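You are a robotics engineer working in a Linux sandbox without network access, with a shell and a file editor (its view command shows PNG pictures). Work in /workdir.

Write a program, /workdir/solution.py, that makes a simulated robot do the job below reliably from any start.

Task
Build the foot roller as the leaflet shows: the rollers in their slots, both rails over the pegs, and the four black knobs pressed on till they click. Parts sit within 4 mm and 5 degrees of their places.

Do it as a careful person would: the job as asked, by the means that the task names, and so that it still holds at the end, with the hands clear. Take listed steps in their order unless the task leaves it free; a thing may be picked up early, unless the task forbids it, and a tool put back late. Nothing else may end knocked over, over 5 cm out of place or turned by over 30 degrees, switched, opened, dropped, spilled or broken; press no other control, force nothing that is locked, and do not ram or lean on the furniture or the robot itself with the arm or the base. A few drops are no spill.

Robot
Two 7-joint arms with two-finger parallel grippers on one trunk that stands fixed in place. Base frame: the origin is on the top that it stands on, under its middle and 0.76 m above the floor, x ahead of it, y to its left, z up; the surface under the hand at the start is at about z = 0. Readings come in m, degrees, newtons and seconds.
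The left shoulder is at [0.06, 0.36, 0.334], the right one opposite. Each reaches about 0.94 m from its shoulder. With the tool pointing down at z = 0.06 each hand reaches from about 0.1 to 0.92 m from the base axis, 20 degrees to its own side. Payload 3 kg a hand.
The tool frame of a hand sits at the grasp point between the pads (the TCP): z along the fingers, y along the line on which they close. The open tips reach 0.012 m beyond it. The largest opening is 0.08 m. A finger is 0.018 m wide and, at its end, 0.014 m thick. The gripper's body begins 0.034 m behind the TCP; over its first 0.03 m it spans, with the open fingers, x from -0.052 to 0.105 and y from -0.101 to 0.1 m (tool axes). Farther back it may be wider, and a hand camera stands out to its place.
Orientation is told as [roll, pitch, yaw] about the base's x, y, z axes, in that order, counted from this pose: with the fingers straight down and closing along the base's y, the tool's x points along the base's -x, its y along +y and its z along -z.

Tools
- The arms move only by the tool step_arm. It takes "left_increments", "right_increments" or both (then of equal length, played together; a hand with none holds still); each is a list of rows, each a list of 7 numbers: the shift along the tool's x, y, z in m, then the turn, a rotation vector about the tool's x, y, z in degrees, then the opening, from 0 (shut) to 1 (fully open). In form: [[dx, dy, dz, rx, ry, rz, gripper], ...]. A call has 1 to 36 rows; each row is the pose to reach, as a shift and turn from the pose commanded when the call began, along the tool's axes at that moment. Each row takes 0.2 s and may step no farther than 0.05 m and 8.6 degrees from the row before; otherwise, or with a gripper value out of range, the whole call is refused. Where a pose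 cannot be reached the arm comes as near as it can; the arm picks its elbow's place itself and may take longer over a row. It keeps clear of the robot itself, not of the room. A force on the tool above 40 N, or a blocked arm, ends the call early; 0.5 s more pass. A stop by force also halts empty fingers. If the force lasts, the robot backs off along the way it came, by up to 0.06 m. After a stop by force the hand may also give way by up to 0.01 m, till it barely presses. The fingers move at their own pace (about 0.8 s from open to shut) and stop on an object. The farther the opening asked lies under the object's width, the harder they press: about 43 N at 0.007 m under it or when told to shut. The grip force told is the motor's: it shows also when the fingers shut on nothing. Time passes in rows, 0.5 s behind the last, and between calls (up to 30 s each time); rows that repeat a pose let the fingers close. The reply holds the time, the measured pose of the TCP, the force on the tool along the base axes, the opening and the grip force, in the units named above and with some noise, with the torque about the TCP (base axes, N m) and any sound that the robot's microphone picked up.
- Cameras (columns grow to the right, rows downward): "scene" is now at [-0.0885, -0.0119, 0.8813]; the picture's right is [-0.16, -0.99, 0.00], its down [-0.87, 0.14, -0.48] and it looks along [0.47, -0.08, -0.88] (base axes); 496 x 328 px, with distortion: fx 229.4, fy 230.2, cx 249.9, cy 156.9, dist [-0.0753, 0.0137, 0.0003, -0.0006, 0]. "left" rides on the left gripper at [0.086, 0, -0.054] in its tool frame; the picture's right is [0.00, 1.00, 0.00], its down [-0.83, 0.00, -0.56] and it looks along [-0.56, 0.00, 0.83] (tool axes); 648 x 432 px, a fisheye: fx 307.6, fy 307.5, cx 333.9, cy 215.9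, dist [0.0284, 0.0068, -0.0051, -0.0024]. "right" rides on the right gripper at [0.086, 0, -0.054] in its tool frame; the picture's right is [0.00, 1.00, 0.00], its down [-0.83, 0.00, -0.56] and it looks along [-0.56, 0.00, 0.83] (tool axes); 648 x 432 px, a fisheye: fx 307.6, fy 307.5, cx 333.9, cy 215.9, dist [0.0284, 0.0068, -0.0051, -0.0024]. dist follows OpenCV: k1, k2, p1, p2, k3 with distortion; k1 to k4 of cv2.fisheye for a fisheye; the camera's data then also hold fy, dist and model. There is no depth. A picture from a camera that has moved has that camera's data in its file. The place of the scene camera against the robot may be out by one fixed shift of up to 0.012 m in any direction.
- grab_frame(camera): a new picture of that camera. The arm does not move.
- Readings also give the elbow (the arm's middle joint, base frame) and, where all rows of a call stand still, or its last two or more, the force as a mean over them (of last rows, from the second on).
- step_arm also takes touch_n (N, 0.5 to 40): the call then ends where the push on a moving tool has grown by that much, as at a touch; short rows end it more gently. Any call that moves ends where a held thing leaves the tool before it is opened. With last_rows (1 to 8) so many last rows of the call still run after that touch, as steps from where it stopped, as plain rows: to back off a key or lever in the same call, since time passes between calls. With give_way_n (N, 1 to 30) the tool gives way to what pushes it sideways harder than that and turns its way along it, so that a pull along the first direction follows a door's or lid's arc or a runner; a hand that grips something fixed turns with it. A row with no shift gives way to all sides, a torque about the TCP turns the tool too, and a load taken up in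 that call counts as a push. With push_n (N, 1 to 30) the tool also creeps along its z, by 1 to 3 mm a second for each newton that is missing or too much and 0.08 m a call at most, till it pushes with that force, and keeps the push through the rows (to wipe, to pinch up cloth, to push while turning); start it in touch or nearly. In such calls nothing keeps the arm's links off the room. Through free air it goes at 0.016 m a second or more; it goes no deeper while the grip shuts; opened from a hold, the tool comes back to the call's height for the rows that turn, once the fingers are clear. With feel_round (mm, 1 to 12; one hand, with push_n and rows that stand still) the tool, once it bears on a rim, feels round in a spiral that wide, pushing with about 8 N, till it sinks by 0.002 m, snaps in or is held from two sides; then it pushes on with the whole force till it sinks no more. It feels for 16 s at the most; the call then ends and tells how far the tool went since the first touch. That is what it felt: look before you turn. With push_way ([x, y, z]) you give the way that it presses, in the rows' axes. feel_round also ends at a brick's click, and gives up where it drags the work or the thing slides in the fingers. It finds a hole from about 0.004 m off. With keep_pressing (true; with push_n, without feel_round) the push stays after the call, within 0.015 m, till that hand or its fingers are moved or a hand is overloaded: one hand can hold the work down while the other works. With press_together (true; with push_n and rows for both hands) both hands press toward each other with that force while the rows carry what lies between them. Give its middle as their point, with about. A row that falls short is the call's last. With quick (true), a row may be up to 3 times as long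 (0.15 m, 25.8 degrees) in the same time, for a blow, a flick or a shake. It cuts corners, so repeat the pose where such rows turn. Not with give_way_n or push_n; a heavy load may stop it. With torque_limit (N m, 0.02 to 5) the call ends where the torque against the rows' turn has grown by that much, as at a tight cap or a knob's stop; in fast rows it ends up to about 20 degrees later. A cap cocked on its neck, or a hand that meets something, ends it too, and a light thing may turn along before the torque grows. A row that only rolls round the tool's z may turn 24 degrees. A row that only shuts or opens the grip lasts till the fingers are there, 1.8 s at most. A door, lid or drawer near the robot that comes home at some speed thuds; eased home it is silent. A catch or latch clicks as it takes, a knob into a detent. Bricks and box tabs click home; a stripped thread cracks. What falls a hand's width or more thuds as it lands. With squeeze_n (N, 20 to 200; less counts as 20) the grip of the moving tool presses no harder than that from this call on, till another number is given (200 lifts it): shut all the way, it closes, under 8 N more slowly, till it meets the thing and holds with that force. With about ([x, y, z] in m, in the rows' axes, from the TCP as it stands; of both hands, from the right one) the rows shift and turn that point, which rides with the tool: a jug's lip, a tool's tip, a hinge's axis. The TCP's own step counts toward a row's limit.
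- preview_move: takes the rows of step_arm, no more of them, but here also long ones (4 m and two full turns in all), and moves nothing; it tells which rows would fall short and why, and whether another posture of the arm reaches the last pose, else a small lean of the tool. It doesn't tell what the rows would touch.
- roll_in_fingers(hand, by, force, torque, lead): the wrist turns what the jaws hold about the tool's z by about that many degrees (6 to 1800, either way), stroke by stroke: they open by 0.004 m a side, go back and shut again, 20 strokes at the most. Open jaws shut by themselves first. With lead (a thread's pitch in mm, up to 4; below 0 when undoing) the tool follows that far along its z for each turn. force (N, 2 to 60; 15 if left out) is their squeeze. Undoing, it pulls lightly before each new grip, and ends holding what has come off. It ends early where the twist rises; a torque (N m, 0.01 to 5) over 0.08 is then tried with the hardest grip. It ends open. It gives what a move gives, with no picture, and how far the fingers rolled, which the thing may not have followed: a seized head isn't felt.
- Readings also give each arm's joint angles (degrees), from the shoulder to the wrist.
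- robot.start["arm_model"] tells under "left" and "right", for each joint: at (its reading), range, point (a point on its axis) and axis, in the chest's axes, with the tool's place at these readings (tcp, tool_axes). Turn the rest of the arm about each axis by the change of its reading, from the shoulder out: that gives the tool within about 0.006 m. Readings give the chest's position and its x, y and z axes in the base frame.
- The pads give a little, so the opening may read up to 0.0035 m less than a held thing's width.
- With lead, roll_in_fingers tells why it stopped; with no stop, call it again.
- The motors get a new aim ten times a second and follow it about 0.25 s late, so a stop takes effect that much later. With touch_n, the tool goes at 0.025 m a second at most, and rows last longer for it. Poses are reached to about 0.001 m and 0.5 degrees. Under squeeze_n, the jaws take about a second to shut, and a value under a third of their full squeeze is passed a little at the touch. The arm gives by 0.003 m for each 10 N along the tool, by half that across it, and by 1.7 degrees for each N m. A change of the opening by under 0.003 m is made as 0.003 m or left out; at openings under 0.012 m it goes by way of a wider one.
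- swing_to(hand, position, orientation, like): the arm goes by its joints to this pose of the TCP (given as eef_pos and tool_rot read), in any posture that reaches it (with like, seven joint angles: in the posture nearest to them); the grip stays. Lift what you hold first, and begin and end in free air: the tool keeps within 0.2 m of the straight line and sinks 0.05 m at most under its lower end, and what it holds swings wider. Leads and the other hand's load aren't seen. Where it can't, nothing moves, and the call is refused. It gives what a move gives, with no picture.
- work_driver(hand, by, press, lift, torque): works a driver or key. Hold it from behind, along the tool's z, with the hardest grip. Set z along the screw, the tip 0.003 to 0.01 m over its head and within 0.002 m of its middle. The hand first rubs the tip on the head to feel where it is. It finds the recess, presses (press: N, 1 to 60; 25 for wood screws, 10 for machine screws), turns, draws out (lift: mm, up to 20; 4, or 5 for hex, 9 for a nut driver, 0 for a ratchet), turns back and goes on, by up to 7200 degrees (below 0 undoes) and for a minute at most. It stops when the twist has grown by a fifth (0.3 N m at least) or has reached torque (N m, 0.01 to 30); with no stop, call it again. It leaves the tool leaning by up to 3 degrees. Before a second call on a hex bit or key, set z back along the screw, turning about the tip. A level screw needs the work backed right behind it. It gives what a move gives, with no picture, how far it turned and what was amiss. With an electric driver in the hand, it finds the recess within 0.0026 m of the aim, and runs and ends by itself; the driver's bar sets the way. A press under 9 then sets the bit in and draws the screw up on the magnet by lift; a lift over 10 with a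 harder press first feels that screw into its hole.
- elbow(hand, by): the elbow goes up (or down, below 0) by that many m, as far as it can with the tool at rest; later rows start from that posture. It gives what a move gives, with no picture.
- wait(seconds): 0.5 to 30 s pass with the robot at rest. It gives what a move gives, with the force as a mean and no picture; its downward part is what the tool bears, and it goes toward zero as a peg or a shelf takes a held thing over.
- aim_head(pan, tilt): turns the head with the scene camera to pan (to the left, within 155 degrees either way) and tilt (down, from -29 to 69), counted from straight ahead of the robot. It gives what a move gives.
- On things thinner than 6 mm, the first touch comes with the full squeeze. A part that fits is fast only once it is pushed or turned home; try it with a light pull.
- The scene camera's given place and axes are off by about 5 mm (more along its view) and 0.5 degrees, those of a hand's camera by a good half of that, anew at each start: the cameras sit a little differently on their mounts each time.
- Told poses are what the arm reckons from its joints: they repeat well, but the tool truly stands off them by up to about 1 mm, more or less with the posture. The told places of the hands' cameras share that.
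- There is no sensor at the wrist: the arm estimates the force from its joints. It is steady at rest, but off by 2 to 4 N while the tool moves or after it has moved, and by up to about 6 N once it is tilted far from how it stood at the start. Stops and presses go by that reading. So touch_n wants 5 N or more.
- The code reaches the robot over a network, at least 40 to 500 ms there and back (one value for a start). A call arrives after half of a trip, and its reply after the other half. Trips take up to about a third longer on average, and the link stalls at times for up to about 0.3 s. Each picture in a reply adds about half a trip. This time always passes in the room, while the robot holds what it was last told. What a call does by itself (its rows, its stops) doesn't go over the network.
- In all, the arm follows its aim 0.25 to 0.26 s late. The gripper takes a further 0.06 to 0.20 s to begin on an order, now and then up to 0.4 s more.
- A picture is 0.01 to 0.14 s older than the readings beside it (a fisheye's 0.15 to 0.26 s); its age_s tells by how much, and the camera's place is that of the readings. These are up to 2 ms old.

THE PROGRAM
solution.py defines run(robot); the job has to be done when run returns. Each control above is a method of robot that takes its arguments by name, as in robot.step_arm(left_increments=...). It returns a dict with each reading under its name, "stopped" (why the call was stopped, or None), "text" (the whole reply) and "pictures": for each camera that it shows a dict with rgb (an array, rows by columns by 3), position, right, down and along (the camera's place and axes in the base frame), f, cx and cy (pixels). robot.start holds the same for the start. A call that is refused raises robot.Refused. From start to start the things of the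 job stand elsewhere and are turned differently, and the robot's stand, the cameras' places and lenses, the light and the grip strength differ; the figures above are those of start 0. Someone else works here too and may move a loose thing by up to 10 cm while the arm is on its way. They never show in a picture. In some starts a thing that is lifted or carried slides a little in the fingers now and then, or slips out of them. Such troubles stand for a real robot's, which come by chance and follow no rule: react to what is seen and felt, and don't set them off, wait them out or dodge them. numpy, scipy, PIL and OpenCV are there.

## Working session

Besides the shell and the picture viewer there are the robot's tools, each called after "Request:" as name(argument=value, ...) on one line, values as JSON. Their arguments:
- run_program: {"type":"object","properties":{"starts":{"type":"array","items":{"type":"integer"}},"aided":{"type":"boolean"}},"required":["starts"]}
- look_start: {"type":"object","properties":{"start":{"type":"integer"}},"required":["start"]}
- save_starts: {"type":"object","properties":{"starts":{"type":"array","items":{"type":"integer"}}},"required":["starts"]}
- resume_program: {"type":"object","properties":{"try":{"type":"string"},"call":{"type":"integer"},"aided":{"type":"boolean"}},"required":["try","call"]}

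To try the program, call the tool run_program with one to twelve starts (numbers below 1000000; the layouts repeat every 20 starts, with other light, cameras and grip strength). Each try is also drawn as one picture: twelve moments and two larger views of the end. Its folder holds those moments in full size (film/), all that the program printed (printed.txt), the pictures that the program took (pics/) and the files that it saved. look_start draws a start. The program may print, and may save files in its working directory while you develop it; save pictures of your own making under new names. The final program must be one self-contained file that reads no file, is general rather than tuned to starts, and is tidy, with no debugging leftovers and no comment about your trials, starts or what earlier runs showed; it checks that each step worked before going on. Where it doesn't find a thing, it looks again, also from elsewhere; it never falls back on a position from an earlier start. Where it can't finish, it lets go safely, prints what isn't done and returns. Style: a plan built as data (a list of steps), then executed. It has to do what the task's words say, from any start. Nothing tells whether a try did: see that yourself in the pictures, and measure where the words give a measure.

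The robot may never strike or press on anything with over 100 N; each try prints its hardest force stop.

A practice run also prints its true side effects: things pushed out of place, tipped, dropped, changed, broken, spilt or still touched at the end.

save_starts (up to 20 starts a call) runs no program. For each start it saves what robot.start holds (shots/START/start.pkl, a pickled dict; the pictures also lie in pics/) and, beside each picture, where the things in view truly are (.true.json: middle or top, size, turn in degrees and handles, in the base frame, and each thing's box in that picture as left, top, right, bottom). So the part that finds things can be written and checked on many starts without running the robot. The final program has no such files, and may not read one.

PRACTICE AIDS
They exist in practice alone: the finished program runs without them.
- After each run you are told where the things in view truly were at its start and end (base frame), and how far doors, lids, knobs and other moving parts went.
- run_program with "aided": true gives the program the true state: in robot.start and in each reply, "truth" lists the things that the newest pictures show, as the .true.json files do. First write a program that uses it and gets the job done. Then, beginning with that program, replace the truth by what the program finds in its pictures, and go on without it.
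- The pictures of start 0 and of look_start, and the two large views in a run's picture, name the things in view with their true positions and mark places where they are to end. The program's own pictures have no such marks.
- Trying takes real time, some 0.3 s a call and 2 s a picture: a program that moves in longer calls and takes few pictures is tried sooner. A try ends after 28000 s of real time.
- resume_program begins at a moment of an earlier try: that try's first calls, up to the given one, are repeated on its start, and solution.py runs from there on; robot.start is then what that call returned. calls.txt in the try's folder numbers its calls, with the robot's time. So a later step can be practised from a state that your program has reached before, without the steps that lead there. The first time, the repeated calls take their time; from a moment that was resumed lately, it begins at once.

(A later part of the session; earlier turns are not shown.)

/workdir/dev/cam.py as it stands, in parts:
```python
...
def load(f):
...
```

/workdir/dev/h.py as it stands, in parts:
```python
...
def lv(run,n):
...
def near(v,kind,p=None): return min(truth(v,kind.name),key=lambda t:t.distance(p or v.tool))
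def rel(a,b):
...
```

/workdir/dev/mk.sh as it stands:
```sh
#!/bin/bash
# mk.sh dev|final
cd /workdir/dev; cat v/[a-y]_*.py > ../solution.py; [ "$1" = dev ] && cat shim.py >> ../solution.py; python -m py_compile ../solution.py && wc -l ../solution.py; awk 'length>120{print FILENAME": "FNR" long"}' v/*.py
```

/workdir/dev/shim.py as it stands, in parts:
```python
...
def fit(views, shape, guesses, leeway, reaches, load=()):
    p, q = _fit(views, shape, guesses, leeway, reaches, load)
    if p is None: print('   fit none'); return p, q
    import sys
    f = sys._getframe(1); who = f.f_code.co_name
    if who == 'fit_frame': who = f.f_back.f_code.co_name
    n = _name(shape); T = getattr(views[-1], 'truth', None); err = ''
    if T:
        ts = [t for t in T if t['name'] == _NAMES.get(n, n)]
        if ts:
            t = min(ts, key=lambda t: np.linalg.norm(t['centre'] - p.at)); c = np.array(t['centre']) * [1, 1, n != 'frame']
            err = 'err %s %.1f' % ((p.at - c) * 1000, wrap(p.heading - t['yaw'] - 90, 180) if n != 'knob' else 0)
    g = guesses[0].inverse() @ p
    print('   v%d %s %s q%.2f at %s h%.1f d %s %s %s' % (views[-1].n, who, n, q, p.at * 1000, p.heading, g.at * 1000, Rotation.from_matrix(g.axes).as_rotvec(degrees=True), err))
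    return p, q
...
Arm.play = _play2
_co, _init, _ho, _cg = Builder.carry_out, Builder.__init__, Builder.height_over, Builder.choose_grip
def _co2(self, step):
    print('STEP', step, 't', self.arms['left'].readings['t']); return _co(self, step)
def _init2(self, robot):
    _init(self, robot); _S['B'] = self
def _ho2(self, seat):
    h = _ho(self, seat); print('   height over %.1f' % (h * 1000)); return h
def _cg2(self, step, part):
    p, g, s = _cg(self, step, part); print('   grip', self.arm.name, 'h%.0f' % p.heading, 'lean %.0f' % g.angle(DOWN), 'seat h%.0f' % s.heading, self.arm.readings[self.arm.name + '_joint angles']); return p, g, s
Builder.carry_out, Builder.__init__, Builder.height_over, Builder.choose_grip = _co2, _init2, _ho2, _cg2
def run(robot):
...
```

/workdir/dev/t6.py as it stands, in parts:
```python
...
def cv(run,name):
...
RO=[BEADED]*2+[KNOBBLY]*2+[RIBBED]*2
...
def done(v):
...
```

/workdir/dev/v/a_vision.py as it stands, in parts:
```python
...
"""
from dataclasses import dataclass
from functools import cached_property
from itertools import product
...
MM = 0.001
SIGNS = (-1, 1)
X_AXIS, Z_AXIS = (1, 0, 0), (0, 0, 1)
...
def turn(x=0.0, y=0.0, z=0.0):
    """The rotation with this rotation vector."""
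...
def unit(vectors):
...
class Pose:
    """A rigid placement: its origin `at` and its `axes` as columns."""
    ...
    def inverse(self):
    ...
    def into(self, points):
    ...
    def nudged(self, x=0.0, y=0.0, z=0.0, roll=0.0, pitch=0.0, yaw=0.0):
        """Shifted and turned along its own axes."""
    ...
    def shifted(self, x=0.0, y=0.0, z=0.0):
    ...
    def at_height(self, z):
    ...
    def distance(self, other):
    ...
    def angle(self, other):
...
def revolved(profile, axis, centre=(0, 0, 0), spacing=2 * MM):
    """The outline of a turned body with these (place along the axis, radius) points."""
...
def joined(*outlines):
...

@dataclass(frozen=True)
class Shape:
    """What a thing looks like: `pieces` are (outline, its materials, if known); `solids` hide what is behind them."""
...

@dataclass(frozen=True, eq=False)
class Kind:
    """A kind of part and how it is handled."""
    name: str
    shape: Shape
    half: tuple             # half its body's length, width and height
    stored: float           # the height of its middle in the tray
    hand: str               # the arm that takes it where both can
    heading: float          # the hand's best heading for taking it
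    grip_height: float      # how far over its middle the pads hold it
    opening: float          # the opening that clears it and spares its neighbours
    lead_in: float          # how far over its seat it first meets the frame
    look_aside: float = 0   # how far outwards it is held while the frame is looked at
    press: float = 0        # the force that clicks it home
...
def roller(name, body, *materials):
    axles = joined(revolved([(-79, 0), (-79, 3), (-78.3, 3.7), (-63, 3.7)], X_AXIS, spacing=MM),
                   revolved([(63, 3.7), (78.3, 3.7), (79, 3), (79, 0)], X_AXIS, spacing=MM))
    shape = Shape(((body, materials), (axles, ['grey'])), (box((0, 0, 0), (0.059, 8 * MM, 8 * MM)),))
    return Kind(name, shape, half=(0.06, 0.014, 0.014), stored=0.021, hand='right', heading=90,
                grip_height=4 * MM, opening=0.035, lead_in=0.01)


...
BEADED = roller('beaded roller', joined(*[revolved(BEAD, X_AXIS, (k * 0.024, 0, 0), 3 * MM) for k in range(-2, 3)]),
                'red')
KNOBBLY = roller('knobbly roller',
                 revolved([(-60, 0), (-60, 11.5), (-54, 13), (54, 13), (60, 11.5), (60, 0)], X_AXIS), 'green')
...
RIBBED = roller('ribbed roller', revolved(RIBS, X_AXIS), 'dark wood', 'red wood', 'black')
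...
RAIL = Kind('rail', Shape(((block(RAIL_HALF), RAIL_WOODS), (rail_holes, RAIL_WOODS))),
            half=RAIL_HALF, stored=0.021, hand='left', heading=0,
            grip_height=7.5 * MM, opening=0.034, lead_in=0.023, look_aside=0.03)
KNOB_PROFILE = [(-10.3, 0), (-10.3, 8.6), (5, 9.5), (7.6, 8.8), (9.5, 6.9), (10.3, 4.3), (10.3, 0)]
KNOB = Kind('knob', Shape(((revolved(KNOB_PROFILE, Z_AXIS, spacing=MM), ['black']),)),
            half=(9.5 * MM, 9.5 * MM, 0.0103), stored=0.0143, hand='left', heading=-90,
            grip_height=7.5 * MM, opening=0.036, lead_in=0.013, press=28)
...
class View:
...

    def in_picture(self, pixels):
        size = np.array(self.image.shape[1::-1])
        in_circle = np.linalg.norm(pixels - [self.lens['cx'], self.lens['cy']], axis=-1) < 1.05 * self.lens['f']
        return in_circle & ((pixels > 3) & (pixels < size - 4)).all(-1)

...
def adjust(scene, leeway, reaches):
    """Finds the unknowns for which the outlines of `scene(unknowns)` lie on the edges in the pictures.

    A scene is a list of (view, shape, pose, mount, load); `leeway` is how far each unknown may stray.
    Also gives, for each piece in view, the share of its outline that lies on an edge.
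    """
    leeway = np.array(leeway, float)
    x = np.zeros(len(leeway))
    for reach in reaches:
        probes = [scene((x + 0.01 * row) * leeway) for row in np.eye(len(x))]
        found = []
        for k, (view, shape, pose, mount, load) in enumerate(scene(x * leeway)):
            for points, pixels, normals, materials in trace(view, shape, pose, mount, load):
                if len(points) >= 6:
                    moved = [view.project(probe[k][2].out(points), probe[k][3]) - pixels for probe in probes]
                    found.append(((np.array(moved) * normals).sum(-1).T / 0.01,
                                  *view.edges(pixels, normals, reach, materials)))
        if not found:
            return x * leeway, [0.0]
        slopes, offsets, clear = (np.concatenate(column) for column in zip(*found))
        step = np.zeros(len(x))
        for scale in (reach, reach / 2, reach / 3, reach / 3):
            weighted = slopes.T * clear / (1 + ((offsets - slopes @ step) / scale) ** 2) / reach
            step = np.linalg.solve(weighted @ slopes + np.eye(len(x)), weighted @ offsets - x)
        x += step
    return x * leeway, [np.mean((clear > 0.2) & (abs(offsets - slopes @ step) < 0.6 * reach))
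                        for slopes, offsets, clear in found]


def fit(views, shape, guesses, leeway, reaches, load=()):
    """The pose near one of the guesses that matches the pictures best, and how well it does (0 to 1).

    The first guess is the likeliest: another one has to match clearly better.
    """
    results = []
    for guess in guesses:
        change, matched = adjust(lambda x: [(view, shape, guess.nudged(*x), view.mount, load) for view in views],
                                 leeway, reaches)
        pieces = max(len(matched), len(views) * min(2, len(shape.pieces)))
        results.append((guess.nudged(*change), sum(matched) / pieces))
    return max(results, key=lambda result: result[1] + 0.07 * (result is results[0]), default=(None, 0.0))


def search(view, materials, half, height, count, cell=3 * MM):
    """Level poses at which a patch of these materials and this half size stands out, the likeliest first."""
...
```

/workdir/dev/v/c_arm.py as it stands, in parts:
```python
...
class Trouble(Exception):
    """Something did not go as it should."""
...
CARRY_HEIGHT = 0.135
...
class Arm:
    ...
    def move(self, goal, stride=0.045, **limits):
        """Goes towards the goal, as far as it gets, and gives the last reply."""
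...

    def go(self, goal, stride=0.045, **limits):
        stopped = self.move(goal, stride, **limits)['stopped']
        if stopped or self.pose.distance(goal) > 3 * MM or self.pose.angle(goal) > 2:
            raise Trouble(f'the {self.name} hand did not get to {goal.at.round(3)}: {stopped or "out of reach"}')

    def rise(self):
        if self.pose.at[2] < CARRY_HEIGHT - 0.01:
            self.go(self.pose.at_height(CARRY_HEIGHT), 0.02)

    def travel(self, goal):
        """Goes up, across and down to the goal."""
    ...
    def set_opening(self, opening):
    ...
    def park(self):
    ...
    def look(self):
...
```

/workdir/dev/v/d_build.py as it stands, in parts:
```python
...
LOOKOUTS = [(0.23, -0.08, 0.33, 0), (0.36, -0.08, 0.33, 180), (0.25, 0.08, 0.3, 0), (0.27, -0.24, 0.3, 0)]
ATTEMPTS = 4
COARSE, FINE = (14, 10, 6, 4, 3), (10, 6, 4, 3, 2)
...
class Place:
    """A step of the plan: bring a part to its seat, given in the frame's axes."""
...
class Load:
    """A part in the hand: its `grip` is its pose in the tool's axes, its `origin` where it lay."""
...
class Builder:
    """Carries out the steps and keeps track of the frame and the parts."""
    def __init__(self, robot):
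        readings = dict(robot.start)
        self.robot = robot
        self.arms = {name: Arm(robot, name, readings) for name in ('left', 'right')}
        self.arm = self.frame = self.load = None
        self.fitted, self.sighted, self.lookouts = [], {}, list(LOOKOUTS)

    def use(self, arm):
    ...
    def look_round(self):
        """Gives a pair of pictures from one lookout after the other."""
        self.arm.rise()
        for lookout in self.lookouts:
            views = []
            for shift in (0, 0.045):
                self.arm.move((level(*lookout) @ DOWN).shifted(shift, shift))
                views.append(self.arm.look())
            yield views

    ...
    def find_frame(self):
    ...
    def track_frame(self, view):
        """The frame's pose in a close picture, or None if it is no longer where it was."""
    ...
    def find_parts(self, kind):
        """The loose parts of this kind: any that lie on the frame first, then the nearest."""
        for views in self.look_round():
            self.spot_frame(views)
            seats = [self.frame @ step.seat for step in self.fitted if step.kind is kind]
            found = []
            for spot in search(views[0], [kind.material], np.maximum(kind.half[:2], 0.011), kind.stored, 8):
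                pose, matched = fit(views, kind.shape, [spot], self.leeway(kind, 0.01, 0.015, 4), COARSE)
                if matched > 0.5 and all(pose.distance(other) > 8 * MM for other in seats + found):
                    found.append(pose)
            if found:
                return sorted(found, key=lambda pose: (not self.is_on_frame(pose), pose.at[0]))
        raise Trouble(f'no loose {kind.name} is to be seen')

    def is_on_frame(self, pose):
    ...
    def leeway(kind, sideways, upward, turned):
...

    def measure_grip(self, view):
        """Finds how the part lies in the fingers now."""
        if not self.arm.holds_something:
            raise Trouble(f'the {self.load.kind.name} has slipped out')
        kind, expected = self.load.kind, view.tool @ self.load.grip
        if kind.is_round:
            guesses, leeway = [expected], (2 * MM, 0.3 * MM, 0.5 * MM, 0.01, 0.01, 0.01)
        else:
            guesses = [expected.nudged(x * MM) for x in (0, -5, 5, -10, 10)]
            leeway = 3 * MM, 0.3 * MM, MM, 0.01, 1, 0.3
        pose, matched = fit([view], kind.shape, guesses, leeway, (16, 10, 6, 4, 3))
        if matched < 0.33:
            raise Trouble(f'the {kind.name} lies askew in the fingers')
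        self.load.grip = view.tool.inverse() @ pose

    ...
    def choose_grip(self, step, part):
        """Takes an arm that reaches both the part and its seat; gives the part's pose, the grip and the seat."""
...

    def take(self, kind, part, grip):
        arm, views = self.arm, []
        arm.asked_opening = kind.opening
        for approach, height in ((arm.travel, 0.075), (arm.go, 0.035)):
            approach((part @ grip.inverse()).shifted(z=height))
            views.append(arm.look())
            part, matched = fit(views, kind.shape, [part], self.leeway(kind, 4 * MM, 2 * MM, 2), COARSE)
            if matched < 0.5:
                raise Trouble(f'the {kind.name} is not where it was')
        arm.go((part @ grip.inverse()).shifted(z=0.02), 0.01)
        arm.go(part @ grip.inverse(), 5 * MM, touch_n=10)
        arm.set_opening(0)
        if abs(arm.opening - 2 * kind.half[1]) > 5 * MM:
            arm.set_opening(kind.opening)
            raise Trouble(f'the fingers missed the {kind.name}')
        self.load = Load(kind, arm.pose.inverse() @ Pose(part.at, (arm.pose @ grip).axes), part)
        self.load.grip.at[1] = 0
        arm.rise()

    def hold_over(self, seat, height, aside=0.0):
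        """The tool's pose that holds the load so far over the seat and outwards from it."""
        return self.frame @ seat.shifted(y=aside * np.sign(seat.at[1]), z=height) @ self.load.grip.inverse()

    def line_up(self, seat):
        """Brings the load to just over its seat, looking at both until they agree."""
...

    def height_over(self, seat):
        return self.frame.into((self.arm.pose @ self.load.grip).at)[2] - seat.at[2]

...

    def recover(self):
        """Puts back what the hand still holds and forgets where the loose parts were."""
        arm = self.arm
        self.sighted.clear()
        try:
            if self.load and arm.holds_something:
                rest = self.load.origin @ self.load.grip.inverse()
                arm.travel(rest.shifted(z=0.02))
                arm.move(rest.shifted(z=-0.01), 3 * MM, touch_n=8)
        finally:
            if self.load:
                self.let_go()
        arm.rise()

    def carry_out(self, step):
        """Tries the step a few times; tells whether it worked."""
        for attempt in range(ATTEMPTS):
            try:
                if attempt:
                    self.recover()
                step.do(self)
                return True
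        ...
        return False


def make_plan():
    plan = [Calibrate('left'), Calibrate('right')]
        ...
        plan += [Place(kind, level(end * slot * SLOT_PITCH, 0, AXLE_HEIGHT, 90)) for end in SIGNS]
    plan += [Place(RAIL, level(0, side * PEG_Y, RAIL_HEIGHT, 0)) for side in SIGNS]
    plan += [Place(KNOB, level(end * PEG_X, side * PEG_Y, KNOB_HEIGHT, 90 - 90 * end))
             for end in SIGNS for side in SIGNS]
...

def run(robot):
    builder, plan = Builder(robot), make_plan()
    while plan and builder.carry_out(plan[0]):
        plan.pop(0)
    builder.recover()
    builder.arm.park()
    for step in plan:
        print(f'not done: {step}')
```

```bash
cd /workdir/dev; python - <<'E'
s=open('v/a_vision.py').read()
s=s.replace("KNOB_PROFILE = [(-10.3, 0), (-10.3, 8.6), (5, 9.5), (7.6, 8.8), (9.5, 6.9), (10.3, 4.3), (10.3, 0)]","KNOB_PROFILE = [(-10.1, 0), (-10.1, 8.5), (4.8, 9.5), (7.4, 8.7), (9.3, 6.8), (10.1, 4.2), (10.1, 0)]")
s=s.replace('''    def in_picture(self, pixels):''','''    def in_line(self, pose, height):
        """The pose slid along the line of sight to this height."""
        eye = (self.tool @ self.mount).at
        return Pose(eye + (pose.at - eye) * (eye[2] - height) / (eye[2] - pose.at[2]), pose.axes)

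    def in_picture(self, pixels):''')
open('v/a_vision.py','w').write(s)

s=open('v/c_arm.py').read()
old=s[s.index("    def go(self"):s.index("    def rise(")]
s=s.replace(old,'''    def go(self, goal, stride=0.045, **limits):
        """Goes to the goal and makes sure that it got there."""
        stopped = self.move(goal, stride, **limits)['stopped']
        if not stopped and self.pose.distance(goal) > 2.5 * MM:
            stopped = self.move(goal, stride, **limits)['stopped']
        if stopped or self.pose.distance(goal) > 3 * MM or self.pose.angle(goal) > 2:
            raise Trouble(f'the {self.name} hand did not get to its goal: {stopped or "out of reach"}')

''')
open('v/c_arm.py','w').write(s)

s=open('v/d_build.py').read()
def sub(a,b,new):
    global s
    i=s.index(a); j=s.index(b,i) if b else len(s); s=s[:i]+new+s[j:]
sub("@dataclass\nclass Load:","@dataclass\nclass Load:",'''@dataclass(frozen=True, eq=False)
class Inspect:
    """A step of the plan: see that all that was fitted so far is in its place."""
    what: str

    def __str__(self):
        return f'inspecting {self.what}'

    def do(self, builder):
        builder.inspect()


''')
s=s.replace("self.fitted, self.sighted, self.lookouts = [], {}, list(LOOKOUTS)\n","""self.done, self.sighted = [], {}

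    @property
    def fitted(self):
        return [step for step in self.done if isinstance(step, Place)]
""").replace("in self.lookouts:","in LOOKOUTS:")
sub("            found = []\n","        raise Trouble(f'no loose",'''            found = []
            for spot in search(views[0], [kind.material], np.maximum(kind.half[:2], 0.011), kind.stored, 7):
                guesses = [views[0].in_line(spot, height) for height in (kind.stored, 0.04, 0.06)]
                pose, matched = fit(views, kind.shape, guesses, self.leeway(kind, 0.01, MM, 4), COARSE)
                if matched > 0.45 and all(pose.distance(other) > 0.01 for other in seats + [p for p, _ in found]):
                    found.append((pose, matched))
            if found:
                best = max(matched for _, matched in found)
                poses = [pose for pose, matched in found if matched > 0.75 * best or self.is_on_frame(pose)]
                return sorted(poses, key=lambda pose: (not self.is_on_frame(pose), pose.at[0]))
''')
sub("    def take(self","    def hold_over",'''    def grasp(self, kind, part, grip):
        """Looks at the part twice on the way down and closes the fingers on it."""
        arm, views = self.arm, []
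        arm.asked_opening = kind.opening
        for close in (False, True):
            tool = part @ grip.inverse()
            if close:
                arm.go(tool.shifted(z=0.035), 0.02)
            else:
                arm.travel(tool.at_height(CARRY_HEIGHT))
            views.append(arm.look())
            part, matched = fit(views, kind.shape, [part], self.leeway(kind, 4 * MM, 3 * MM if close else MM, 2), COARSE)
            if matched < 0.45:
                raise Trouble(f'the {kind.name} is not where it was')
        arm.go((part @ grip.inverse()).shifted(z=0.02), 0.01)
        arm.go(part @ grip.inverse(), 5 * MM, touch_n=10)
        arm.set_opening(0)
        if abs(arm.opening - 2 * kind.half[1]) > 5 * MM:
            arm.set_opening(kind.opening)
            raise Trouble(f'the fingers missed the {kind.name}')
        self.load = Load(kind, Pose(arm.pose.into(part.at) * (1, 0, 1), grip.axes), part)

''')
sub("    def height_over(self","    def recover(self",'''    def offset_from(self, seat):
        """Where the load is, counted from its seat."""
        return self.frame.into((self.arm.pose @ self.load.grip).at) - seat.at

    def sink(self, seat, depth, stride, force):
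        """Goes straight down until the load would be so far under its seat or meets this force."""
        goal = self.arm.pose.shifted(z=-self.offset_from(seat)[2] - depth)
        return self.arm.move(goal, stride, touch_n=force)['text']

    def lower(self, seat):
        """Lowers the load, presses it on if it is to click, and tells whether it is home."""
        kind = self.load.kind
        heard = self.sink(seat, 5 * MM, 3 * MM, 8)
        if not kind.press:
            return self.offset_from(seat)[2] < 2.5 * MM
        for force in (kind.press, kind.press + 7):
            if self.offset_from(seat)[2] > kind.lead_in - 2 * MM:
                return False
            heard += self.sink(seat, 0.016, 2 * MM, force)
            if 'snap' in heard:
                return True
        return self.offset_from(seat)[2] < 1.5 * MM

    def let_go(self):
        self.arm.set_opening(self.load.kind.opening)
        self.load = None

    def is_seated(self, step, views):
        seat, body = self.frame @ step.seat, Shape(step.kind.shape.pieces[:1])
        pose, matched = fit(views, body, [seat], self.leeway(step.kind, 3 * MM, MM / 2, 2), FINE)
        return matched > 0.3 and pose.distance(seat) < 3.5 * MM and pose.angle(seat) < 3

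    def place(self, step):
        kind = step.kind
        if not self.sighted.get(kind):
            self.sighted[kind] = self.find_parts(kind)
        part, grip, seat = self.choose_grip(step, self.sighted[kind].pop(0))
        self.grasp(kind, part, grip)
        for attempt in range(2):
            if attempt or np.linalg.norm(self.offset_from(seat)) > 3 * MM:
                self.line_up(seat)
            if self.lower(seat):
                break
        else:
            raise Trouble(f'the {kind.name} does not go into its seat')
        self.let_go()
        self.done.append(step)
        self.arm.rise()
        if not kind.press:
            view = self.arm.look()
            self.frame = self.track_frame(view) or self.frame
            self.check([step], [view])

    def check(self, steps, views):
        """Takes back any of these steps whose part is not seen in its seat."""
        amiss = [step for step in steps if not self.is_seated(step, views)]
        self.done = [step for step in self.done if step not in amiss]
        if amiss:
            raise Trouble(f'{amiss[0]} does not sit right')

    def inspect(self):
        self.check(self.fitted, self.find_frame())

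''')
sub("    def carry_out(self","def make_plan",'''    def carry_out(self, plan):
        """Keeps doing the first step that is not done, till none is left or one has failed too often."""
        attempts = Counter()
        while (step := next((step for step in plan if step not in self.done), None)) and attempts[step] < ATTEMPTS:
            attempts[step] += 1
            try:
                step.do(self)
                if step not in self.done:
                    self.done.append(step)
            except (Trouble, self.robot.Refused) as trouble:
                print(f'{step}: {trouble}')
                self.recover()


''')
sub("    def recover(self","    def carry_out",'''    def recover(self):
        """Puts back what the hand still holds and forgets where the loose parts were."""
        arm = self.arm
        self.sighted.clear()
        if self.load and arm.holds_something:
            rest = self.load.origin @ self.load.grip.inverse()
            with suppress(Trouble, self.robot.Refused):
                arm.travel(rest.shifted(z=0.02))
            arm.move(arm.pose.at_height(rest.at[2] - 0.01), 3 * MM, touch_n=8)
        if self.load:
            self.let_go()
        with suppress(Trouble):
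            arm.rise()

''')
s=s.replace("    plan += [Place(RAIL,","    plan += [Inspect('the rollers')]\n    plan += [Place(RAIL,").replace("for side in SIGNS]\n    return plan","for side in SIGNS]\n    return plan + [Inspect('the foot roller')]")
sub("def run(robot)",None,'''def run(robot):
    builder, plan = Builder(robot), make_plan()
    builder.carry_out(plan)
    builder.arm.park()
    for step in plan:
        if step not in builder.done:
            print(f'not done: {step}')
''')
open('v/d_build.py','w').write(s)
s=open('v/a_vision.py').read()
s=s.replace("from dataclasses import dataclass\n","from collections import Counter\nfrom contextlib import suppress\nfrom dataclasses import dataclass\n")
open('v/a_vision.py','w').write(s)

s=open('shim.py').read()
s=s.replace("_co, _init, _ho, _cg = Builder.carry_out, Builder.__init__, Builder.height_over, Builder.choose_grip","_init, _lo, _cg = Builder.__init__, Builder.lower, Builder.choose_grip")
sub("def _co2","def _init2",'''def _wrap(cls):
    do = cls.do
    def do2(self, b):
        print('STEP', self, 't', b.arms['left'].readings['t']); return do(self, b)
    cls.do = do2
for _c in (Calibrate, Place, Inspect): _wrap(_c)
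''')
sub("def _ho2","def _cg2",'''def _lo2(self, seat):
    ok = _lo(self, seat); print('   lower' if ok else 'lower', ok, self.load.kind.name, self.offset_from(seat) * 1000); return ok
''')
s=s.replace("Builder.carry_out, Builder.__init__, Builder.height_over, Builder.choose_grip = _co2, _init2, _ho2, _cg2","Builder.__init__, Builder.lower, Builder.choose_grip = _init2, _lo2, _cg2")
s=s.replace("    if who == 'fit_frame'","    if who in ('fit_frame', '<listcomp>')")
open('shim.py','w').write(s)
E
./mk.sh dev; cat > t15.py <<'E'
from h import *
class FB(Builder):
    def __init__(s,vs): s.vs=vs; s.done=vs[0].fitted; s.frame=vs[0].frame; s.load=None
    def look_round(s): yield s.vs
for ns,kind in (((11,12),BEADED),((23,24),KNOBBLY),((35,36),RIBBED),((47,48),RAIL),((59,60),RAIL),((83,84),KNOB),((91,92),KNOB)):
    vs=[lv('009_start0',n) for n in ns]; b=FB(vs); t=time.time()
    print(kind.name,[(p.at-near(vs[1],kind,p).at)*1000 for p in b.find_parts(kind)],'%.1fs'%(time.time()-t),[int(b.is_seated(s,vs)) for s in make_plan() if hasattr(s,'kind')])
E
OMP_NUM_THREADS=1 python t15.py
```

```text
1002 ../solution.py
v/d_build.py: 207 long
beaded roller [array([-1. ,  2.7, -0.3]), array([0.2, 2.4, 0.1])] 4.0s [0, 0, 0, 0, 0, 0, 0, 0, 0, 0, 0, 0]
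knobbly roller [array([-0.1,  3.1, -0.2]), array([-0.3,  5.8,  1.2])] 3.3s [1, 1, 0, 0, 0, 0, 0, 0, 0, 0, 0, 0]
ribbed roller [array([-0.9,  3.5,  0.6]), array([-0.2,  3.6,  0.5])] 4.7s [1, 1, 1, 1, 0, 0, 0, 0, 0, 0, 0, 0]
rail [array([0.3, 0.7, 0.1]), array([-0.1,  0.7,  0.4])] 2.5s [1, 1, 1, 1, 1, 1, 0, 0, 0, 0, 0, 0]
rail [array([-0.6,  0.5,  1.1]), array([-0. ,  0.6,  0.6])] 2.5s [1, 1, 1, 1, 1, 1, 0, 0, 0, 0, 0, 0]
knob [array([-0.1,  0. , -0.1]), array([-0.2,  0.9, -0.1]), array([-0.3,  0.7,  0. ]), array([0.5, 0.6, 0. ])] 1.8s [1, 1, 1, 1, 1, 1, 1, 1, 0, 0, 0, 0]
knob [array([ 0.3, -0.7, -4.6]), array([-0.2,  0.4, -0.1]), array([-0.2,  0.2, -0.2]), array([ 0.8, -0.1, -0.2])] 2.1s [1, 1, 1, 1, 1, 1, 1, 1, 1, 0, 0, 0]
```

```bash
cd /workdir/dev; cat > t16.py <<'E'
from h import *
from t6 import cv,RO
def variants(kind):
    body,mats=kind.shape.pieces[0]; sol=kind.shape.solids
    tips=joined(revolved([(-79,0),(-79,3),(-78.3,3.7),(-76,3.7)],X_AXIS,spacing=MM/2),revolved([(76,3.7),(78.3,3.7),(79,3),(79,0)],X_AXIS,spacing=MM/2))
    def only(o,keep): return lambda eye:[r for r in o(eye) if keep(r,eye)]
    sides=only(body,lambda r,eye:abs(r[0][0])<.057 and r[0][1:]@unit(eye[1:])<.009)
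    rad={BEADED:9,KNOBBLY:11.5,RIBBED:14}[kind]
    ends=only(revolved([(-60,0),(-60,rad),(60,rad),(60,0)],X_AXIS,spacing=MM),lambda r,eye:abs(r[0][0])>.0599 and (abs(r[0][1])>.004 or r[0][2]>0))
    return [kind.shape,Shape(((body,mats),(tips,['grey'])),sol),Shape(((sides,mats),(ends,mats),(tips,['grey'])),sol),Shape(((sides,mats),(ends,mats),kind.shape.pieces[1]),sol)]
import collections
for where in ('hover','above'):
  R=collections.defaultdict(list)
  for run in ['006_start16','006_start4','006_start7','006_start11']:
    for k in range(6):
        v=cv(run,f'ro{k}_{where}'); kind=RO[k]; T=near(v,kind)
        if where=='above': G=v.tool@Pose((0,0,.004),turn(y=180)); T=G.nudged(*(rel(G,T)[:3]*[MM,0,MM])); lee=(3*MM,.3*MM,MM,.01,1,.3); re=(16,10,6,4,3)
        else: lee=(4*MM,4*MM,MM,.01,.5,2); re=COARSE
        for i,S in enumerate(variants(kind)):
            res=[fit([v],S,[T.nudged(d*MM)],lee,re) for d in (0,-5,5,-10,10)]; e=[rel(T,p)[0] for p,q in res]; q=[q for p,q in res]
            wrong=[b for a,b in zip(e,q) if abs(a-e[0])>1.5]
            R[kind.name,i].append((e[0],q[0],q[0]-max(wrong,default=0),sum(abs(a-e[0])<1.5 for a in e[1:3])))
  for key,r in R.items():
    r=np.array(r); print(where,key,'err mean %.1f max %.1f  q min %.2f mean %.2f  margin min %.2f mean %.2f  capture %.1f'%(r[:,0].mean(),abs(r[:,0]).max(),r[:,1].min(),r[:,1].mean(),r[:,2].min(),r[:,2].mean(),r[:,3].mean()))
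E
OMP_NUM_THREADS=1 python t16.py
```

```text
hover ('beaded roller', 0) err mean 0.1 max 1.4  q min 0.70 mean 0.78  margin min 0.57 mean 0.73  capture 2.0
hover ('beaded roller', 1) err mean 0.1 max 1.4  q min 0.85 mean 0.91  margin min 0.60 mean 0.81  capture 2.0
hover ('beaded roller', 2) err mean 0.0 max 1.7  q min 0.76 mean 0.89  margin min 0.63 mean 0.83  capture 2.0
hover ('beaded roller', 3) err mean -0.0 max 1.7  q min 0.67 mean 0.81  margin min 0.67 mean 0.81  capture 2.0
hover ('knobbly roller', 0) err mean 0.1 max 0.9  q min 0.62 mean 0.70  margin min 0.62 mean 0.70  capture 2.0
hover ('knobbly roller', 1) err mean 0.1 max 0.9  q min 0.68 mean 0.83  margin min 0.23 mean 0.60  capture 2.0
hover ('knobbly roller', 2) err mean 0.2 max 1.1  q min 0.71 mean 0.82  margin min 0.71 mean 0.82  capture 2.0
hover ('knobbly roller', 3) err mean 0.1 max 1.2  q min 0.68 mean 0.73  margin min 0.68 mean 0.73  capture 2.0
hover ('ribbed roller', 0) err mean -0.1 max 1.1  q min 0.50 mean 0.59  margin min 0.03 mean 0.15  capture 1.9
hover ('ribbed roller', 1) err mean -0.1 max 1.1  q min 0.58 mean 0.71  margin min 0.13 mean 0.28  capture 1.9
hover ('ribbed roller', 2) err mean 0.2 max 3.1  q min 0.48 mean 0.66  margin min 0.09 mean 0.17  capture 1.6
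hover ('ribbed roller', 3) err mean -0.3 max 3.3  q min 0.45 mean 0.57  margin min -0.09 mean 0.03  capture 1.0
above ('beaded roller', 0) err mean 0.2 max 1.2  q min 0.49 mean 0.64  margin min 0.13 mean 0.33  capture 2.0
above ('beaded roller', 1) err mean 0.4 max 1.2  q min 0.49 mean 0.62  margin min 0.20 mean 0.28  capture 2.0
above ('beaded roller', 2) err mean 0.3 max 1.2  q min 0.49 mean 0.55  margin min 0.23 mean 0.29  capture 2.0
above ('beaded roller', 3) err mean 0.1 max 1.1  q min 0.48 mean 0.55  margin min -0.03 mean 0.28  capture 1.9
above ('knobbly roller', 0) err mean 0.2 max 1.1  q min 0.49 mean 0.60  margin min 0.05 mean 0.10  capture 1.6
above ('knobbly roller', 1) err mean 0.4 max 0.9  q min 0.48 mean 0.60  margin min 0.08 mean 0.15  capture 1.6
above ('knobbly roller', 2) err mean 0.3 max 1.0  q min 0.53 mean 0.58  margin min 0.14 mean 0.18  capture 2.0
above ('knobbly roller', 3) err mean -0.1 max 0.5  q min 0.49 mean 0.60  margin min 0.05 mean 0.15  capture 2.0
above ('ribbed roller', 0) err mean 0.2 max 1.0  q min 0.46 mean 0.58  margin min 0.11 mean 0.22  capture 0.9
above ('ribbed roller', 1) err mean 0.2 max 1.0  q min 0.46 mean 0.58  margin min 0.13 mean 0.22  capture 0.9
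above ('ribbed roller', 2) err mean 0.2 max 1.0  q min 0.61 mean 0.69  margin min 0.23 mean 0.32  capture 1.1
above ('ribbed roller', 3) err mean 0.2 max 1.0  q min 0.63 mean 0.69  margin min 0.24 mean 0.31  capture 1.1
```

```bash
cd /workdir/dev; python - <<'E'
s=open('v/a_vision.py').read()
i=s.index("    axles = joined("); j=s.index("    shape = Shape(((body")
s=s[:i]+'''    tips = joined(revolved([(-79, 0), (-79, 3), (-78.3, 3.7), (-76, 3.7)], X_AXIS, spacing=MM / 2),
                  revolved([(76, 3.7), (78.3, 3.7), (79, 3), (79, 0)], X_AXIS, spacing=MM / 2))
'''+s[j:]
s=s.replace("(axles, ['grey'])","(tips, ['grey'])").replace("0.07 * (result is","0.05 * (result is")
open('v/a_vision.py','w').write(s)
s=open('v/d_build.py').read()
i=s.index("        for close in (False, True):"); j=s.index("        arm.go((part @ grip.inverse()).shifted(z=0.02)")
s=s[:i]+'''        arm.travel((part @ grip.inverse()).at_height(CARRY_HEIGHT))
        far = arm.look()
        part = self.sharpen(kind, [far], [part.nudged(x * MM) for x in (0, -6, 6)], MM)
        arm.go((part @ grip.inverse()).shifted(z=0.035), 0.02)
        part = self.sharpen(kind, [far, arm.look()], [part], 3 * MM)
'''+s[j:]
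s=s.replace("arm, views = self.arm, []\n","arm = self.arm\n")
s=s.replace("    def measure_grip(",'''    def sharpen(self, kind, views, guesses, upward):
        """The exact pose of a loose part, from close by."""
        pose, matched = fit(views, kind.shape, guesses, self.leeway(kind, 4 * MM, upward, 2), COARSE)
        if matched < 0.45:
            raise Trouble(f'the {kind.name} is not where it was')
        return pose

    def measure_grip(''')
open('v/d_build.py','w').write(s)
E
./mk.sh dev
```

```text
1004 ../solution.py
```

Request:
run_program(starts=[21,22,23,26,31,36], aided=true)

```text
start 21: the program ran to its end; ended at 477 s after 313 calls; force stops 0; side effects: none; picture: runs/010_start21/film.png
truly, at the start (base frame, m): foot roller frame middle [0.391, -0.018, 0.034], turned -89.0 degrees; ribbed roller middle [0.367, 0.207, 0.021], turned -4.0 degrees; knobbly roller middle [0.273, 0.213, 0.021], turned -4.0 degrees; beaded roller middle [0.32, 0.21, 0.021], turned -4.0 degrees; beaded roller middle [0.461, 0.201, 0.021], turned -4.0 degrees; knobbly roller middle [0.51, 0.197, 0.021], turned 176.0 degrees; ribbed roller middle [0.416, 0.204, 0.021], turned 176.0 degrees; keeper rail middle [0.375, -0.192, 0.021], turned -94.0 degrees; keeper rail middle [0.372, -0.246, 0.021], turned -94.0 degrees; press knob middle [0.278, -0.303, 0.014], turned -94.0 degrees; press knob middle [0.338, -0.306, 0.014], turned -94.0 degrees; press knob middle [0.397, -0.31, 0.014], turned -94.0 degrees; press knob middle [0.457, -0.314, 0.014], turned -94.0 degrees; foot roller leaflet middle [0.714, -0.06, 0.133], turned -93.0 degrees; table box left latch middle [0.337, -0.427, 0.119], turned to 148.0 degrees (shut 0.0, open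 150.0); right foot roller parts tray middle [0.371, -0.249, 0.008], turned -94.0 degrees
truly, at the end (base frame, m): foot roller frame middle [0.389, -0.019, 0.034], turned -89.0 degrees; ribbed roller middle [0.279, -0.021, 0.038], turned 1.0 degrees; knobbly roller middle [0.324, -0.02, 0.038], turned -179.0 degrees; beaded roller middle [0.368, -0.019, 0.038], turned 1.0 degrees; beaded roller middle [0.412, -0.019, 0.038], turned 1.0 degrees; knobbly roller middle [0.455, -0.019, 0.038], turned 1.0 degrees; ribbed roller middle [0.499, -0.018, 0.038], turned -179.0 degrees; keeper rail middle [0.389, 0.053, 0.049], turned -89.0 degrees; keeper rail middle [0.391, -0.091, 0.049], turned -89.0 degrees; press knob middle [0.302, -0.092, 0.065], turned 175.0 degrees; press knob middle [0.3, 0.052, 0.065], turned 176.0 degrees; press knob middle [0.478, -0.089, 0.065], turned -5.0 degrees; press knob middle [0.476, 0.055, 0.065], turned -4.0 degrees; table box left latch middle [0.337, -0.427, 0.119], turned to 148.0 degrees (shut 0.0, open 150.0)
truly, parts that move: table box left latch turns from 0 (shut) to 150 (open) degrees: 148 at the start, 148 to 148 on the way, 148 at the end; table box carry handle turns from 0 (shut) to 92 (open) degrees: -0 at the start, -0 to -0 on the way, -0 at the end
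 
end t 476.4 views 80

start 22: the program ran to its end; ended at 544 s after 325 calls; force stops 0; side effects: none; picture: runs/010_start22/film.png
truly, at the start (base frame, m): foot roller frame middle [0.357, -0.029, 0.034], turned -82.0 degrees; ribbed roller middle [0.361, 0.195, 0.021], turned -1.0 degrees; knobbly roller middle [0.267, 0.196, 0.021], turned -1.0 degrees; beaded roller middle [0.314, 0.195, 0.021], turned -1.0 degrees; beaded roller middle [0.455, 0.193, 0.021], turned -1.0 degrees; knobbly roller middle [0.504, 0.193, 0.021], turned 179.0 degrees; ribbed roller middle [0.41, 0.194, 0.021], turned 179.0 degrees; keeper rail middle [0.383, -0.199, 0.021], turned -86.0 degrees; keeper rail middle [0.387, -0.253, 0.021], turned -86.0 degrees; press knob middle [0.302, -0.322, 0.014], turned -86.0 degrees; press knob middle [0.362, -0.318, 0.014], turned -86.0 degrees; press knob middle [0.421, -0.314, 0.014], turned -86.0 degrees; press knob middle [0.481, -0.31, 0.014], turned -86.0 degrees; foot roller leaflet middle [0.693, -0.005, 0.133], turned -99.0 degrees; table box left latch middle [0.337, -0.427, 0.119], turned to 148.0 degrees (shut 0.0, open 150.0); left foot roller parts tray middle [0.386, 0.194, 0.013], turned -91.0 degrees
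truly, at the end (base frame, m): foot roller frame middle [0.358, -0.029, 0.034], turned -82.0 degrees; ribbed roller middle [0.25, -0.044, 0.038], turned 8.0 degrees; knobbly roller middle [0.292, -0.038, 0.038], turned -172.0 degrees; beaded roller middle [0.337, -0.032, 0.038], turned 8.0 degrees; beaded roller middle [0.379, -0.026, 0.038], turned 8.0 degrees; knobbly roller middle [0.424, -0.02, 0.038], turned 8.0 degrees; ribbed roller middle [0.467, -0.014, 0.038], turned -172.0 degrees; keeper rail middle [0.388, -0.201, 0.021], turned -86.0 degrees; keeper rail middle [0.387, -0.253, 0.021], turned -86.0 degrees; press knob middle [0.302, -0.322, 0.014], turned -86.0 degrees; press knob middle [0.362, -0.318, 0.014], turned -86.0 degrees; press knob middle [0.421, -0.314, 0.014], turned -86.0 degrees; press knob middle [0.481, -0.31, 0.014], turned -86.0 degrees; table box left latch middle [0.337, -0.427, 0.119], turned to 148.0 degrees (shut 0.0, open 150.0)
truly, parts that move: table box left latch turns from 0 (shut) to 150 (open) degrees: 148 at the start, 148 to 148 on the way, 148 at the end
the rail at +0, -72 mm on the frame: the frame does not stay in sight
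the rail at +0, -72 mm on the frame: the frame does not stay in sight
the rail at +0, -72 mm on the frame: the frame does not stay in sight
the rail at +0, -72 mm on the frame: the frame does not stay in sight
not done: the rail at +0, -72 mm on the frame
not done: the rail at +0, +72 mm on the frame
not done: the knob at -88, -72 mm on the frame
not done: the knob at -88, +72 mm on the frame
not done: the knob at +88, -72 mm on the frame
not done: the knob at +88, +72 mm on the frame
not done: inspecting the foot roller 
end t 544.0 views 96

start 23: the program ran to its end; ended at 268 s after 163 calls; force stops 0; side effects: none; picture: runs/010_start23/film.png
truly, at the start (base frame, m): foot roller frame middle [0.323, -0.048, 0.034], turned -92.0 degrees; ribbed roller middle [0.307, 0.19, 0.021], turned 11.0 degrees; knobbly roller middle [0.215, 0.172, 0.021], turned 11.0 degrees; beaded roller middle [0.261, 0.181, 0.021], turned 11.0 degrees; beaded roller middle [0.4, 0.208, 0.021], turned 11.0 degrees; knobbly roller middle [0.447, 0.217, 0.021], turned -169.0 degrees; ribbed roller middle [0.355, 0.199, 0.021], turned -169.0 degrees; keeper rail middle [0.34, -0.196, 0.021], turned -90.0 degrees; keeper rail middle [0.34, -0.25, 0.021], turned -90.0 degrees; press knob middle [0.25, -0.313, 0.014], turned -90.0 degrees; press knob middle [0.31, -0.313, 0.014], turned -90.0 degrees; press knob middle [0.37, -0.313, 0.014], turned -90.0 degrees; press knob middle [0.43, -0.313, 0.014], turned -90.0 degrees; foot roller leaflet middle [0.661, -0.084, 0.133], turned -96.0 degrees; table box left latch middle [0.287, -0.427, 0.119], turned to 148.0 degrees (shut 0.0, open 150.0); right foot roller parts tray middle [0.34, -0.253, 0.008],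 turned -90.0 degrees
truly, at the end (base frame, m): foot roller frame middle [0.323, -0.048, 0.034], turned -92.0 degrees; ribbed roller middle [0.305, 0.19, 0.021], turned 11.0 degrees; knobbly roller middle [0.257, -0.046, 0.038], turned -1.0 degrees; beaded roller middle [0.301, -0.049, 0.038], turned -2.0 degrees; beaded roller middle [0.345, -0.049, 0.038], turned -1.0 degrees; knobbly roller middle [0.444, 0.217, 0.021], turned -169.0 degrees; ribbed roller middle [0.352, 0.199, 0.021], turned -169.0 degrees; keeper rail middle [0.34, -0.196, 0.021], turned -90.0 degrees; keeper rail middle [0.34, -0.25, 0.021], turned -90.0 degrees; press knob middle [0.25, -0.313, 0.014], turned -90.0 degrees; press knob middle [0.31, -0.313, 0.014], turned -90.0 degrees; press knob middle [0.37, -0.313, 0.014], turned -90.0 degrees; press knob middle [0.43, -0.313, 0.014], turned -90.0 degrees
truly, parts that move: table box left latch turns from 0 (shut) to 150 (open) degrees: 148 at the start, 148 to 148 on the way, 148 at the end
the beaded roller at +22, +0 mm on the frame: the beaded roller is not where it was
the knobbly roller at -66, +0 mm on the frame: the knobbly roller is not where it was
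the knobbly roller at +66, +0 mm on the frame: the knobbly roller is not where it was
the knobbly roller at +66, +0 mm on the frame: the knobbly roller is not where it was
the knobbly roller at +66, +0 mm on the frame: the knobbly roller is not where it was
the knobbly roller at +66, +0 mm on the frame: the knobbly roller is not where it was
not done: the knobbly roller at +66, +0 mm on the frame
not done: the ribbed roller at -110, +0 mm on the frame
not done: the ribbed roller at +110, +0 mm on the frame
not done: inspecting the rollers
not done: the rail at +0, -72 mm on the frame
not done: the rail at +0, +72 mm on the frame
not done: the knob at -88, -72 mm on the frame
not done: the knob at -88, +72 mm on the frame
not done: the knob at +88, -72 mm on the frame
not done: the knob at +88, +72 mm on the frame
not done: inspecting the foot roller 
end t 268.2 views 50

start 26: the program ran to its end; ended at 576 s after 365 calls; force stops 1, the hardest at 40 N; side effects: none; picture: runs/010_start26/film.png
truly, at the start (base frame, m): foot roller frame middle [0.264, -0.052, 0.034], turned -88.0 degrees; ribbed roller middle [0.254, 0.17, 0.021], turned 3.0 degrees; knobbly roller middle [0.16, 0.165, 0.021], turned 3.0 degrees; beaded roller middle [0.207, 0.168, 0.021], turned 3.0 degrees; beaded roller middle [0.348, 0.175, 0.021], turned 3.0 degrees; knobbly roller middle [0.397, 0.178, 0.021], turned -177.0 degrees; ribbed roller middle [0.303, 0.173, 0.021], turned -177.0 degrees; keeper rail middle [0.299, -0.202, 0.021], turned -88.0 degrees; keeper rail middle [0.301, -0.256, 0.021], turned -88.0 degrees; press knob middle [0.213, -0.322, 0.014], turned -88.0 degrees; press knob middle [0.273, -0.32, 0.014], turned -88.0 degrees;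 press knob middle [0.333, -0.318, 0.014], turned -88.0 degrees; press knob middle [0.392, -0.316, 0.014], turned -88.0 degrees; table box left latch middle [0.237, -0.427, 0.119], turned to 148.0 degrees (shut 0.0, open 150.0); table box carry handle middle [0.487, -0.59, 0.018], turned to -0.0 degrees (shut 0.0, open 92.0); foot roller leaflet middle [0.598, -0.086, 0.133], turned -98.0 degrees
truly, at the end (base frame, m): foot roller frame middle [0.262, -0.05, 0.034], turned -88.0 degrees; ribbed roller middle [0.152, -0.054, 0.038], turned 2.0 degrees; knobbly roller middle [0.197, -0.053, 0.038], turned 2.0 degrees; beaded roller middle [0.241, -0.052, 0.038], turned 2.0 degrees; beaded roller middle [0.285, -0.05, 0.038], turned 2.0 degrees; knobbly roller middle [0.328, -0.049, 0.038], turned 2.0 degrees; ribbed roller middle [0.372, -0.047, 0.038], turned -178.0 degrees; keeper rail middle [0.266, -0.122, 0.049], turned -88.0 degrees; keeper rail middle [0.26, 0.021, 0.049], turned -88.0 degrees; press knob middle [0.177, -0.125, 0.065], turned -131.0 degrees; press knob middle [0.172, 0.019, 0.065], turned -153.0 degrees; press knob middle [0.353, -0.119, 0.065], turned 4.0 degrees; press knob middle [0.348, 0.025, 0.065], turned 4.0 degrees
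truly, parts that move: table box left latch turns from 0 (shut) to 150 (open) degrees: 148 at the start, 148 to 148 on the way, 148 at the end; table box carry handle turns from 0 (shut) to 92 (open) degrees: -0 at the start, -0 to -0 on the way, -0 at the end
the ribbed roller at -110, +0 mm on the frame: the ribbed roller is not where it was
the ribbed roller at -110, +0 mm on the frame: the ribbed roller is not where it was
the ribbed roller at -110, +0 mm on the frame: the ribbed roller is not where it was 
end t 575.8 views 94

start 31: the program ran to its end; ended at 564 s after 366 calls; force stops 0; side effects: none; picture: runs/010_start31/film.png
truly, at the start (base frame, m): foot roller frame middle [0.41, -0.089, 0.034], turned -89.0 degrees; ribbed roller middle [0.35, 0.15, 0.021], turned -6.0 degrees; knobbly roller middle [0.256, 0.159, 0.021], turned -6.0 degrees; beaded roller middle [0.303, 0.155, 0.021], turned -6.0 degrees; beaded roller middle [0.444, 0.141, 0.021], turned -6.0 degrees; knobbly roller middle [0.492, 0.137, 0.021], turned 175.0 degrees; ribbed roller middle [0.398, 0.146, 0.021], turned 175.0 degrees; keeper rail middle [0.336, -0.271, 0.021], turned -80.0 degrees; keeper rail middle [0.345, -0.324, 0.021], turned -80.0 degrees; press knob middle [0.267, -0.402, 0.014], turned -80.0 degrees; press knob middle [0.326, -0.392, 0.014], turned -80.0 degrees; press knob middle [0.385, -0.381, 0.014], turned -80.0 degrees; press knob middle [0.444, -0.371, 0.014], turned -80.0 degrees; foot roller leaflet middle [0.694, -0.08, 0.133], turned -85.0 degrees; table box left latch middle [0.337, -0.477, 0.119], turned to 148.0 degrees (shut 0.0, open 150.0); right foot roller parts tray middle [0.346, -0.327, 0.008], turned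 -80.0 degrees
truly, at the end (base frame, m): foot roller frame middle [0.411, -0.09, 0.034], turned -89.0 degrees; ribbed roller middle [0.301, -0.091, 0.038], turned 1.0 degrees; knobbly roller middle [0.344, -0.092, 0.038], turned -179.0 degrees; beaded roller middle [0.388, -0.09, 0.038], turned 1.0 degrees; beaded roller middle [0.433, -0.089, 0.038], turned 1.0 degrees; knobbly roller middle [0.477, -0.088, 0.038], turned 1.0 degrees; ribbed roller middle [0.521, -0.087, 0.038], turned 1.0 degrees; keeper rail middle [0.413, -0.161, 0.049], turned -89.0 degrees; keeper rail middle [0.352, -0.325, 0.021], turned -80.0 degrees; press knob middle [0.267, -0.402, 0.014], turned -80.0 degrees; press knob middle [0.326, -0.392, 0.014], turned -80.0 degrees; press knob middle [0.385, -0.381, 0.014], turned -80.0 degrees; press knob middle [0.444, -0.371, 0.014], turned -80.0 degrees; table box left latch middle [0.337, -0.477, 0.119], turned to 148.0 degrees (shut 0.0, open 150.0)
truly, parts that move: table box left latch turns from 0 (shut) to 150 (open) degrees: 148 at the start, 148 to 148 on the way, 148 at the end
the knobbly roller at +66, +0 mm on the frame: the knobbly roller is not where it was
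the ribbed roller at -110, +0 mm on the frame: the ribbed roller is not where it was
the rail at +0, +72 mm on the frame: the frame does not stay in sight
the rail at +0, +72 mm on the frame: the frame does not stay in sight
the rail at +0, +72 mm on the frame: the frame does not stay in sight
the rail at +0, +72 mm on the frame: the frame does not stay in sight
not done: the rail at +0, +72 mm on the frame
not done: the knob at -88, -72 mm on the frame
not done: the knob at -88, +72 mm on the frame
not done: the knob at +88, -72 mm on the frame
not done: the knob at +88, +72 mm on the frame
not done: inspecting the foot roller 
end t 563.7 views 109

start 36: the program ran to its end; ended at 230 s after 164 calls; force stops 1, the hardest at 40 N; side effects: none; picture: runs/010_start36/film.png
truly, at the start (base frame, m): foot roller frame middle [0.309, -0.128, 0.034], turned -96.0 degrees; ribbed roller middle [0.311, 0.114, 0.021], turned 4.0 degrees; knobbly roller middle [0.217, 0.107, 0.021], turned 4.0 degrees; beaded roller middle [0.264, 0.11, 0.021], turned 4.0 degrees; beaded roller middle [0.405, 0.121, 0.021], turned 4.0 degrees; knobbly roller middle [0.453, 0.125, 0.021], turned -176.0 degrees; ribbed roller middle [0.36, 0.118, 0.021], turned -176.0 degrees; keeper rail middle [0.34, -0.296, 0.021], turned -90.0 degrees; keeper rail middle [0.34, -0.35, 0.021], turned -90.0 degrees; press knob middle [0.25, -0.413, 0.014], turned -90.0 degrees; press knob middle [0.31, -0.413, 0.014], turned -90.0 degrees; press knob middle [0.37, -0.413, 0.014], turned -90.0 degrees; press knob middle [0.43, -0.413, 0.014], turned -90.0 degrees; table box left latch middle [0.287, -0.527, 0.119], turned to 148.0 degrees (shut 0.0, open 150.0); foot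 roller leaflet middle [0.665, -0.153, 0.133], turned -90.0 degrees; right foot roller parts tray middle [0.34, -0.353, 0.008], turned -90.0 degrees
truly, at the end (base frame, m): foot roller frame middle [0.347, -0.095, 0.034], turned -95.0 degrees; ribbed roller middle [0.312, 0.114, 0.021], turned 4.0 degrees; knobbly roller middle [0.281, -0.089, 0.038], turned -5.0 degrees; beaded roller middle [0.326, -0.093, 0.038], turned 175.0 degrees; beaded roller middle [0.369, -0.097, 0.038], turned -5.0 degrees; knobbly roller middle [0.453, 0.125, 0.021], turned -176.0 degrees; ribbed roller middle [0.359, 0.118, 0.021], turned -176.0 degrees; keeper rail middle [0.34, -0.296, 0.021], turned -90.0 degrees; keeper rail middle [0.34, -0.35, 0.021], turned -90.0 degrees; press knob middle [0.25, -0.413, 0.014], turned -90.0 degrees; press knob middle [0.31, -0.413, 0.014], turned -90.0 degrees; press knob middle [0.37, -0.413, 0.014], turned -90.0 degrees; press knob middle [0.43, -0.413, 0.014], turned -90.0 degrees
truly, parts that move: table box left latch turns from 0 (shut) to 150 (open) degrees: 148 at the start, 148 to 148 on the way, 148 at the end
calibrating the left camera: the pictures of the frame disagree
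the beaded roller at +22, +0 mm on the frame: the right hand did not get to its goal: stopped in row 16 (right hand): the force on the tool passed its limit at 40 N (the readings are from after the st
the knobbly roller at +66, +0 mm on the frame: the knobbly roller is not where it was
the knobbly roller at +66, +0 mm on the frame: the knobbly roller is not where it was
the knobbly roller at +66, +0 mm on the frame: the knobbly roller is not where it was
the knobbly roller at +66, +0 mm on the frame: the knobbly roller is not where it was
not done: the knobbly roller at +66, +0 mm on the frame
not done: the ribbed roller at -110, +0 mm on the frame
not done: the ribbed roller at +110, +0 mm on the frame
not done: inspecting the rollers
not done: the rail at +0, -72 mm on the frame
not done: the rail at +0, +72 mm on the frame
not done: the knob at -88, -72 mm on the frame
not done: the knob at -88, +72 mm on the frame
not done: the knob at +88, -72 mm on the frame
not done: the knob at +88, +72 mm on the frame
not done: inspecting the foot roller 
end t 229.5 views 51
```

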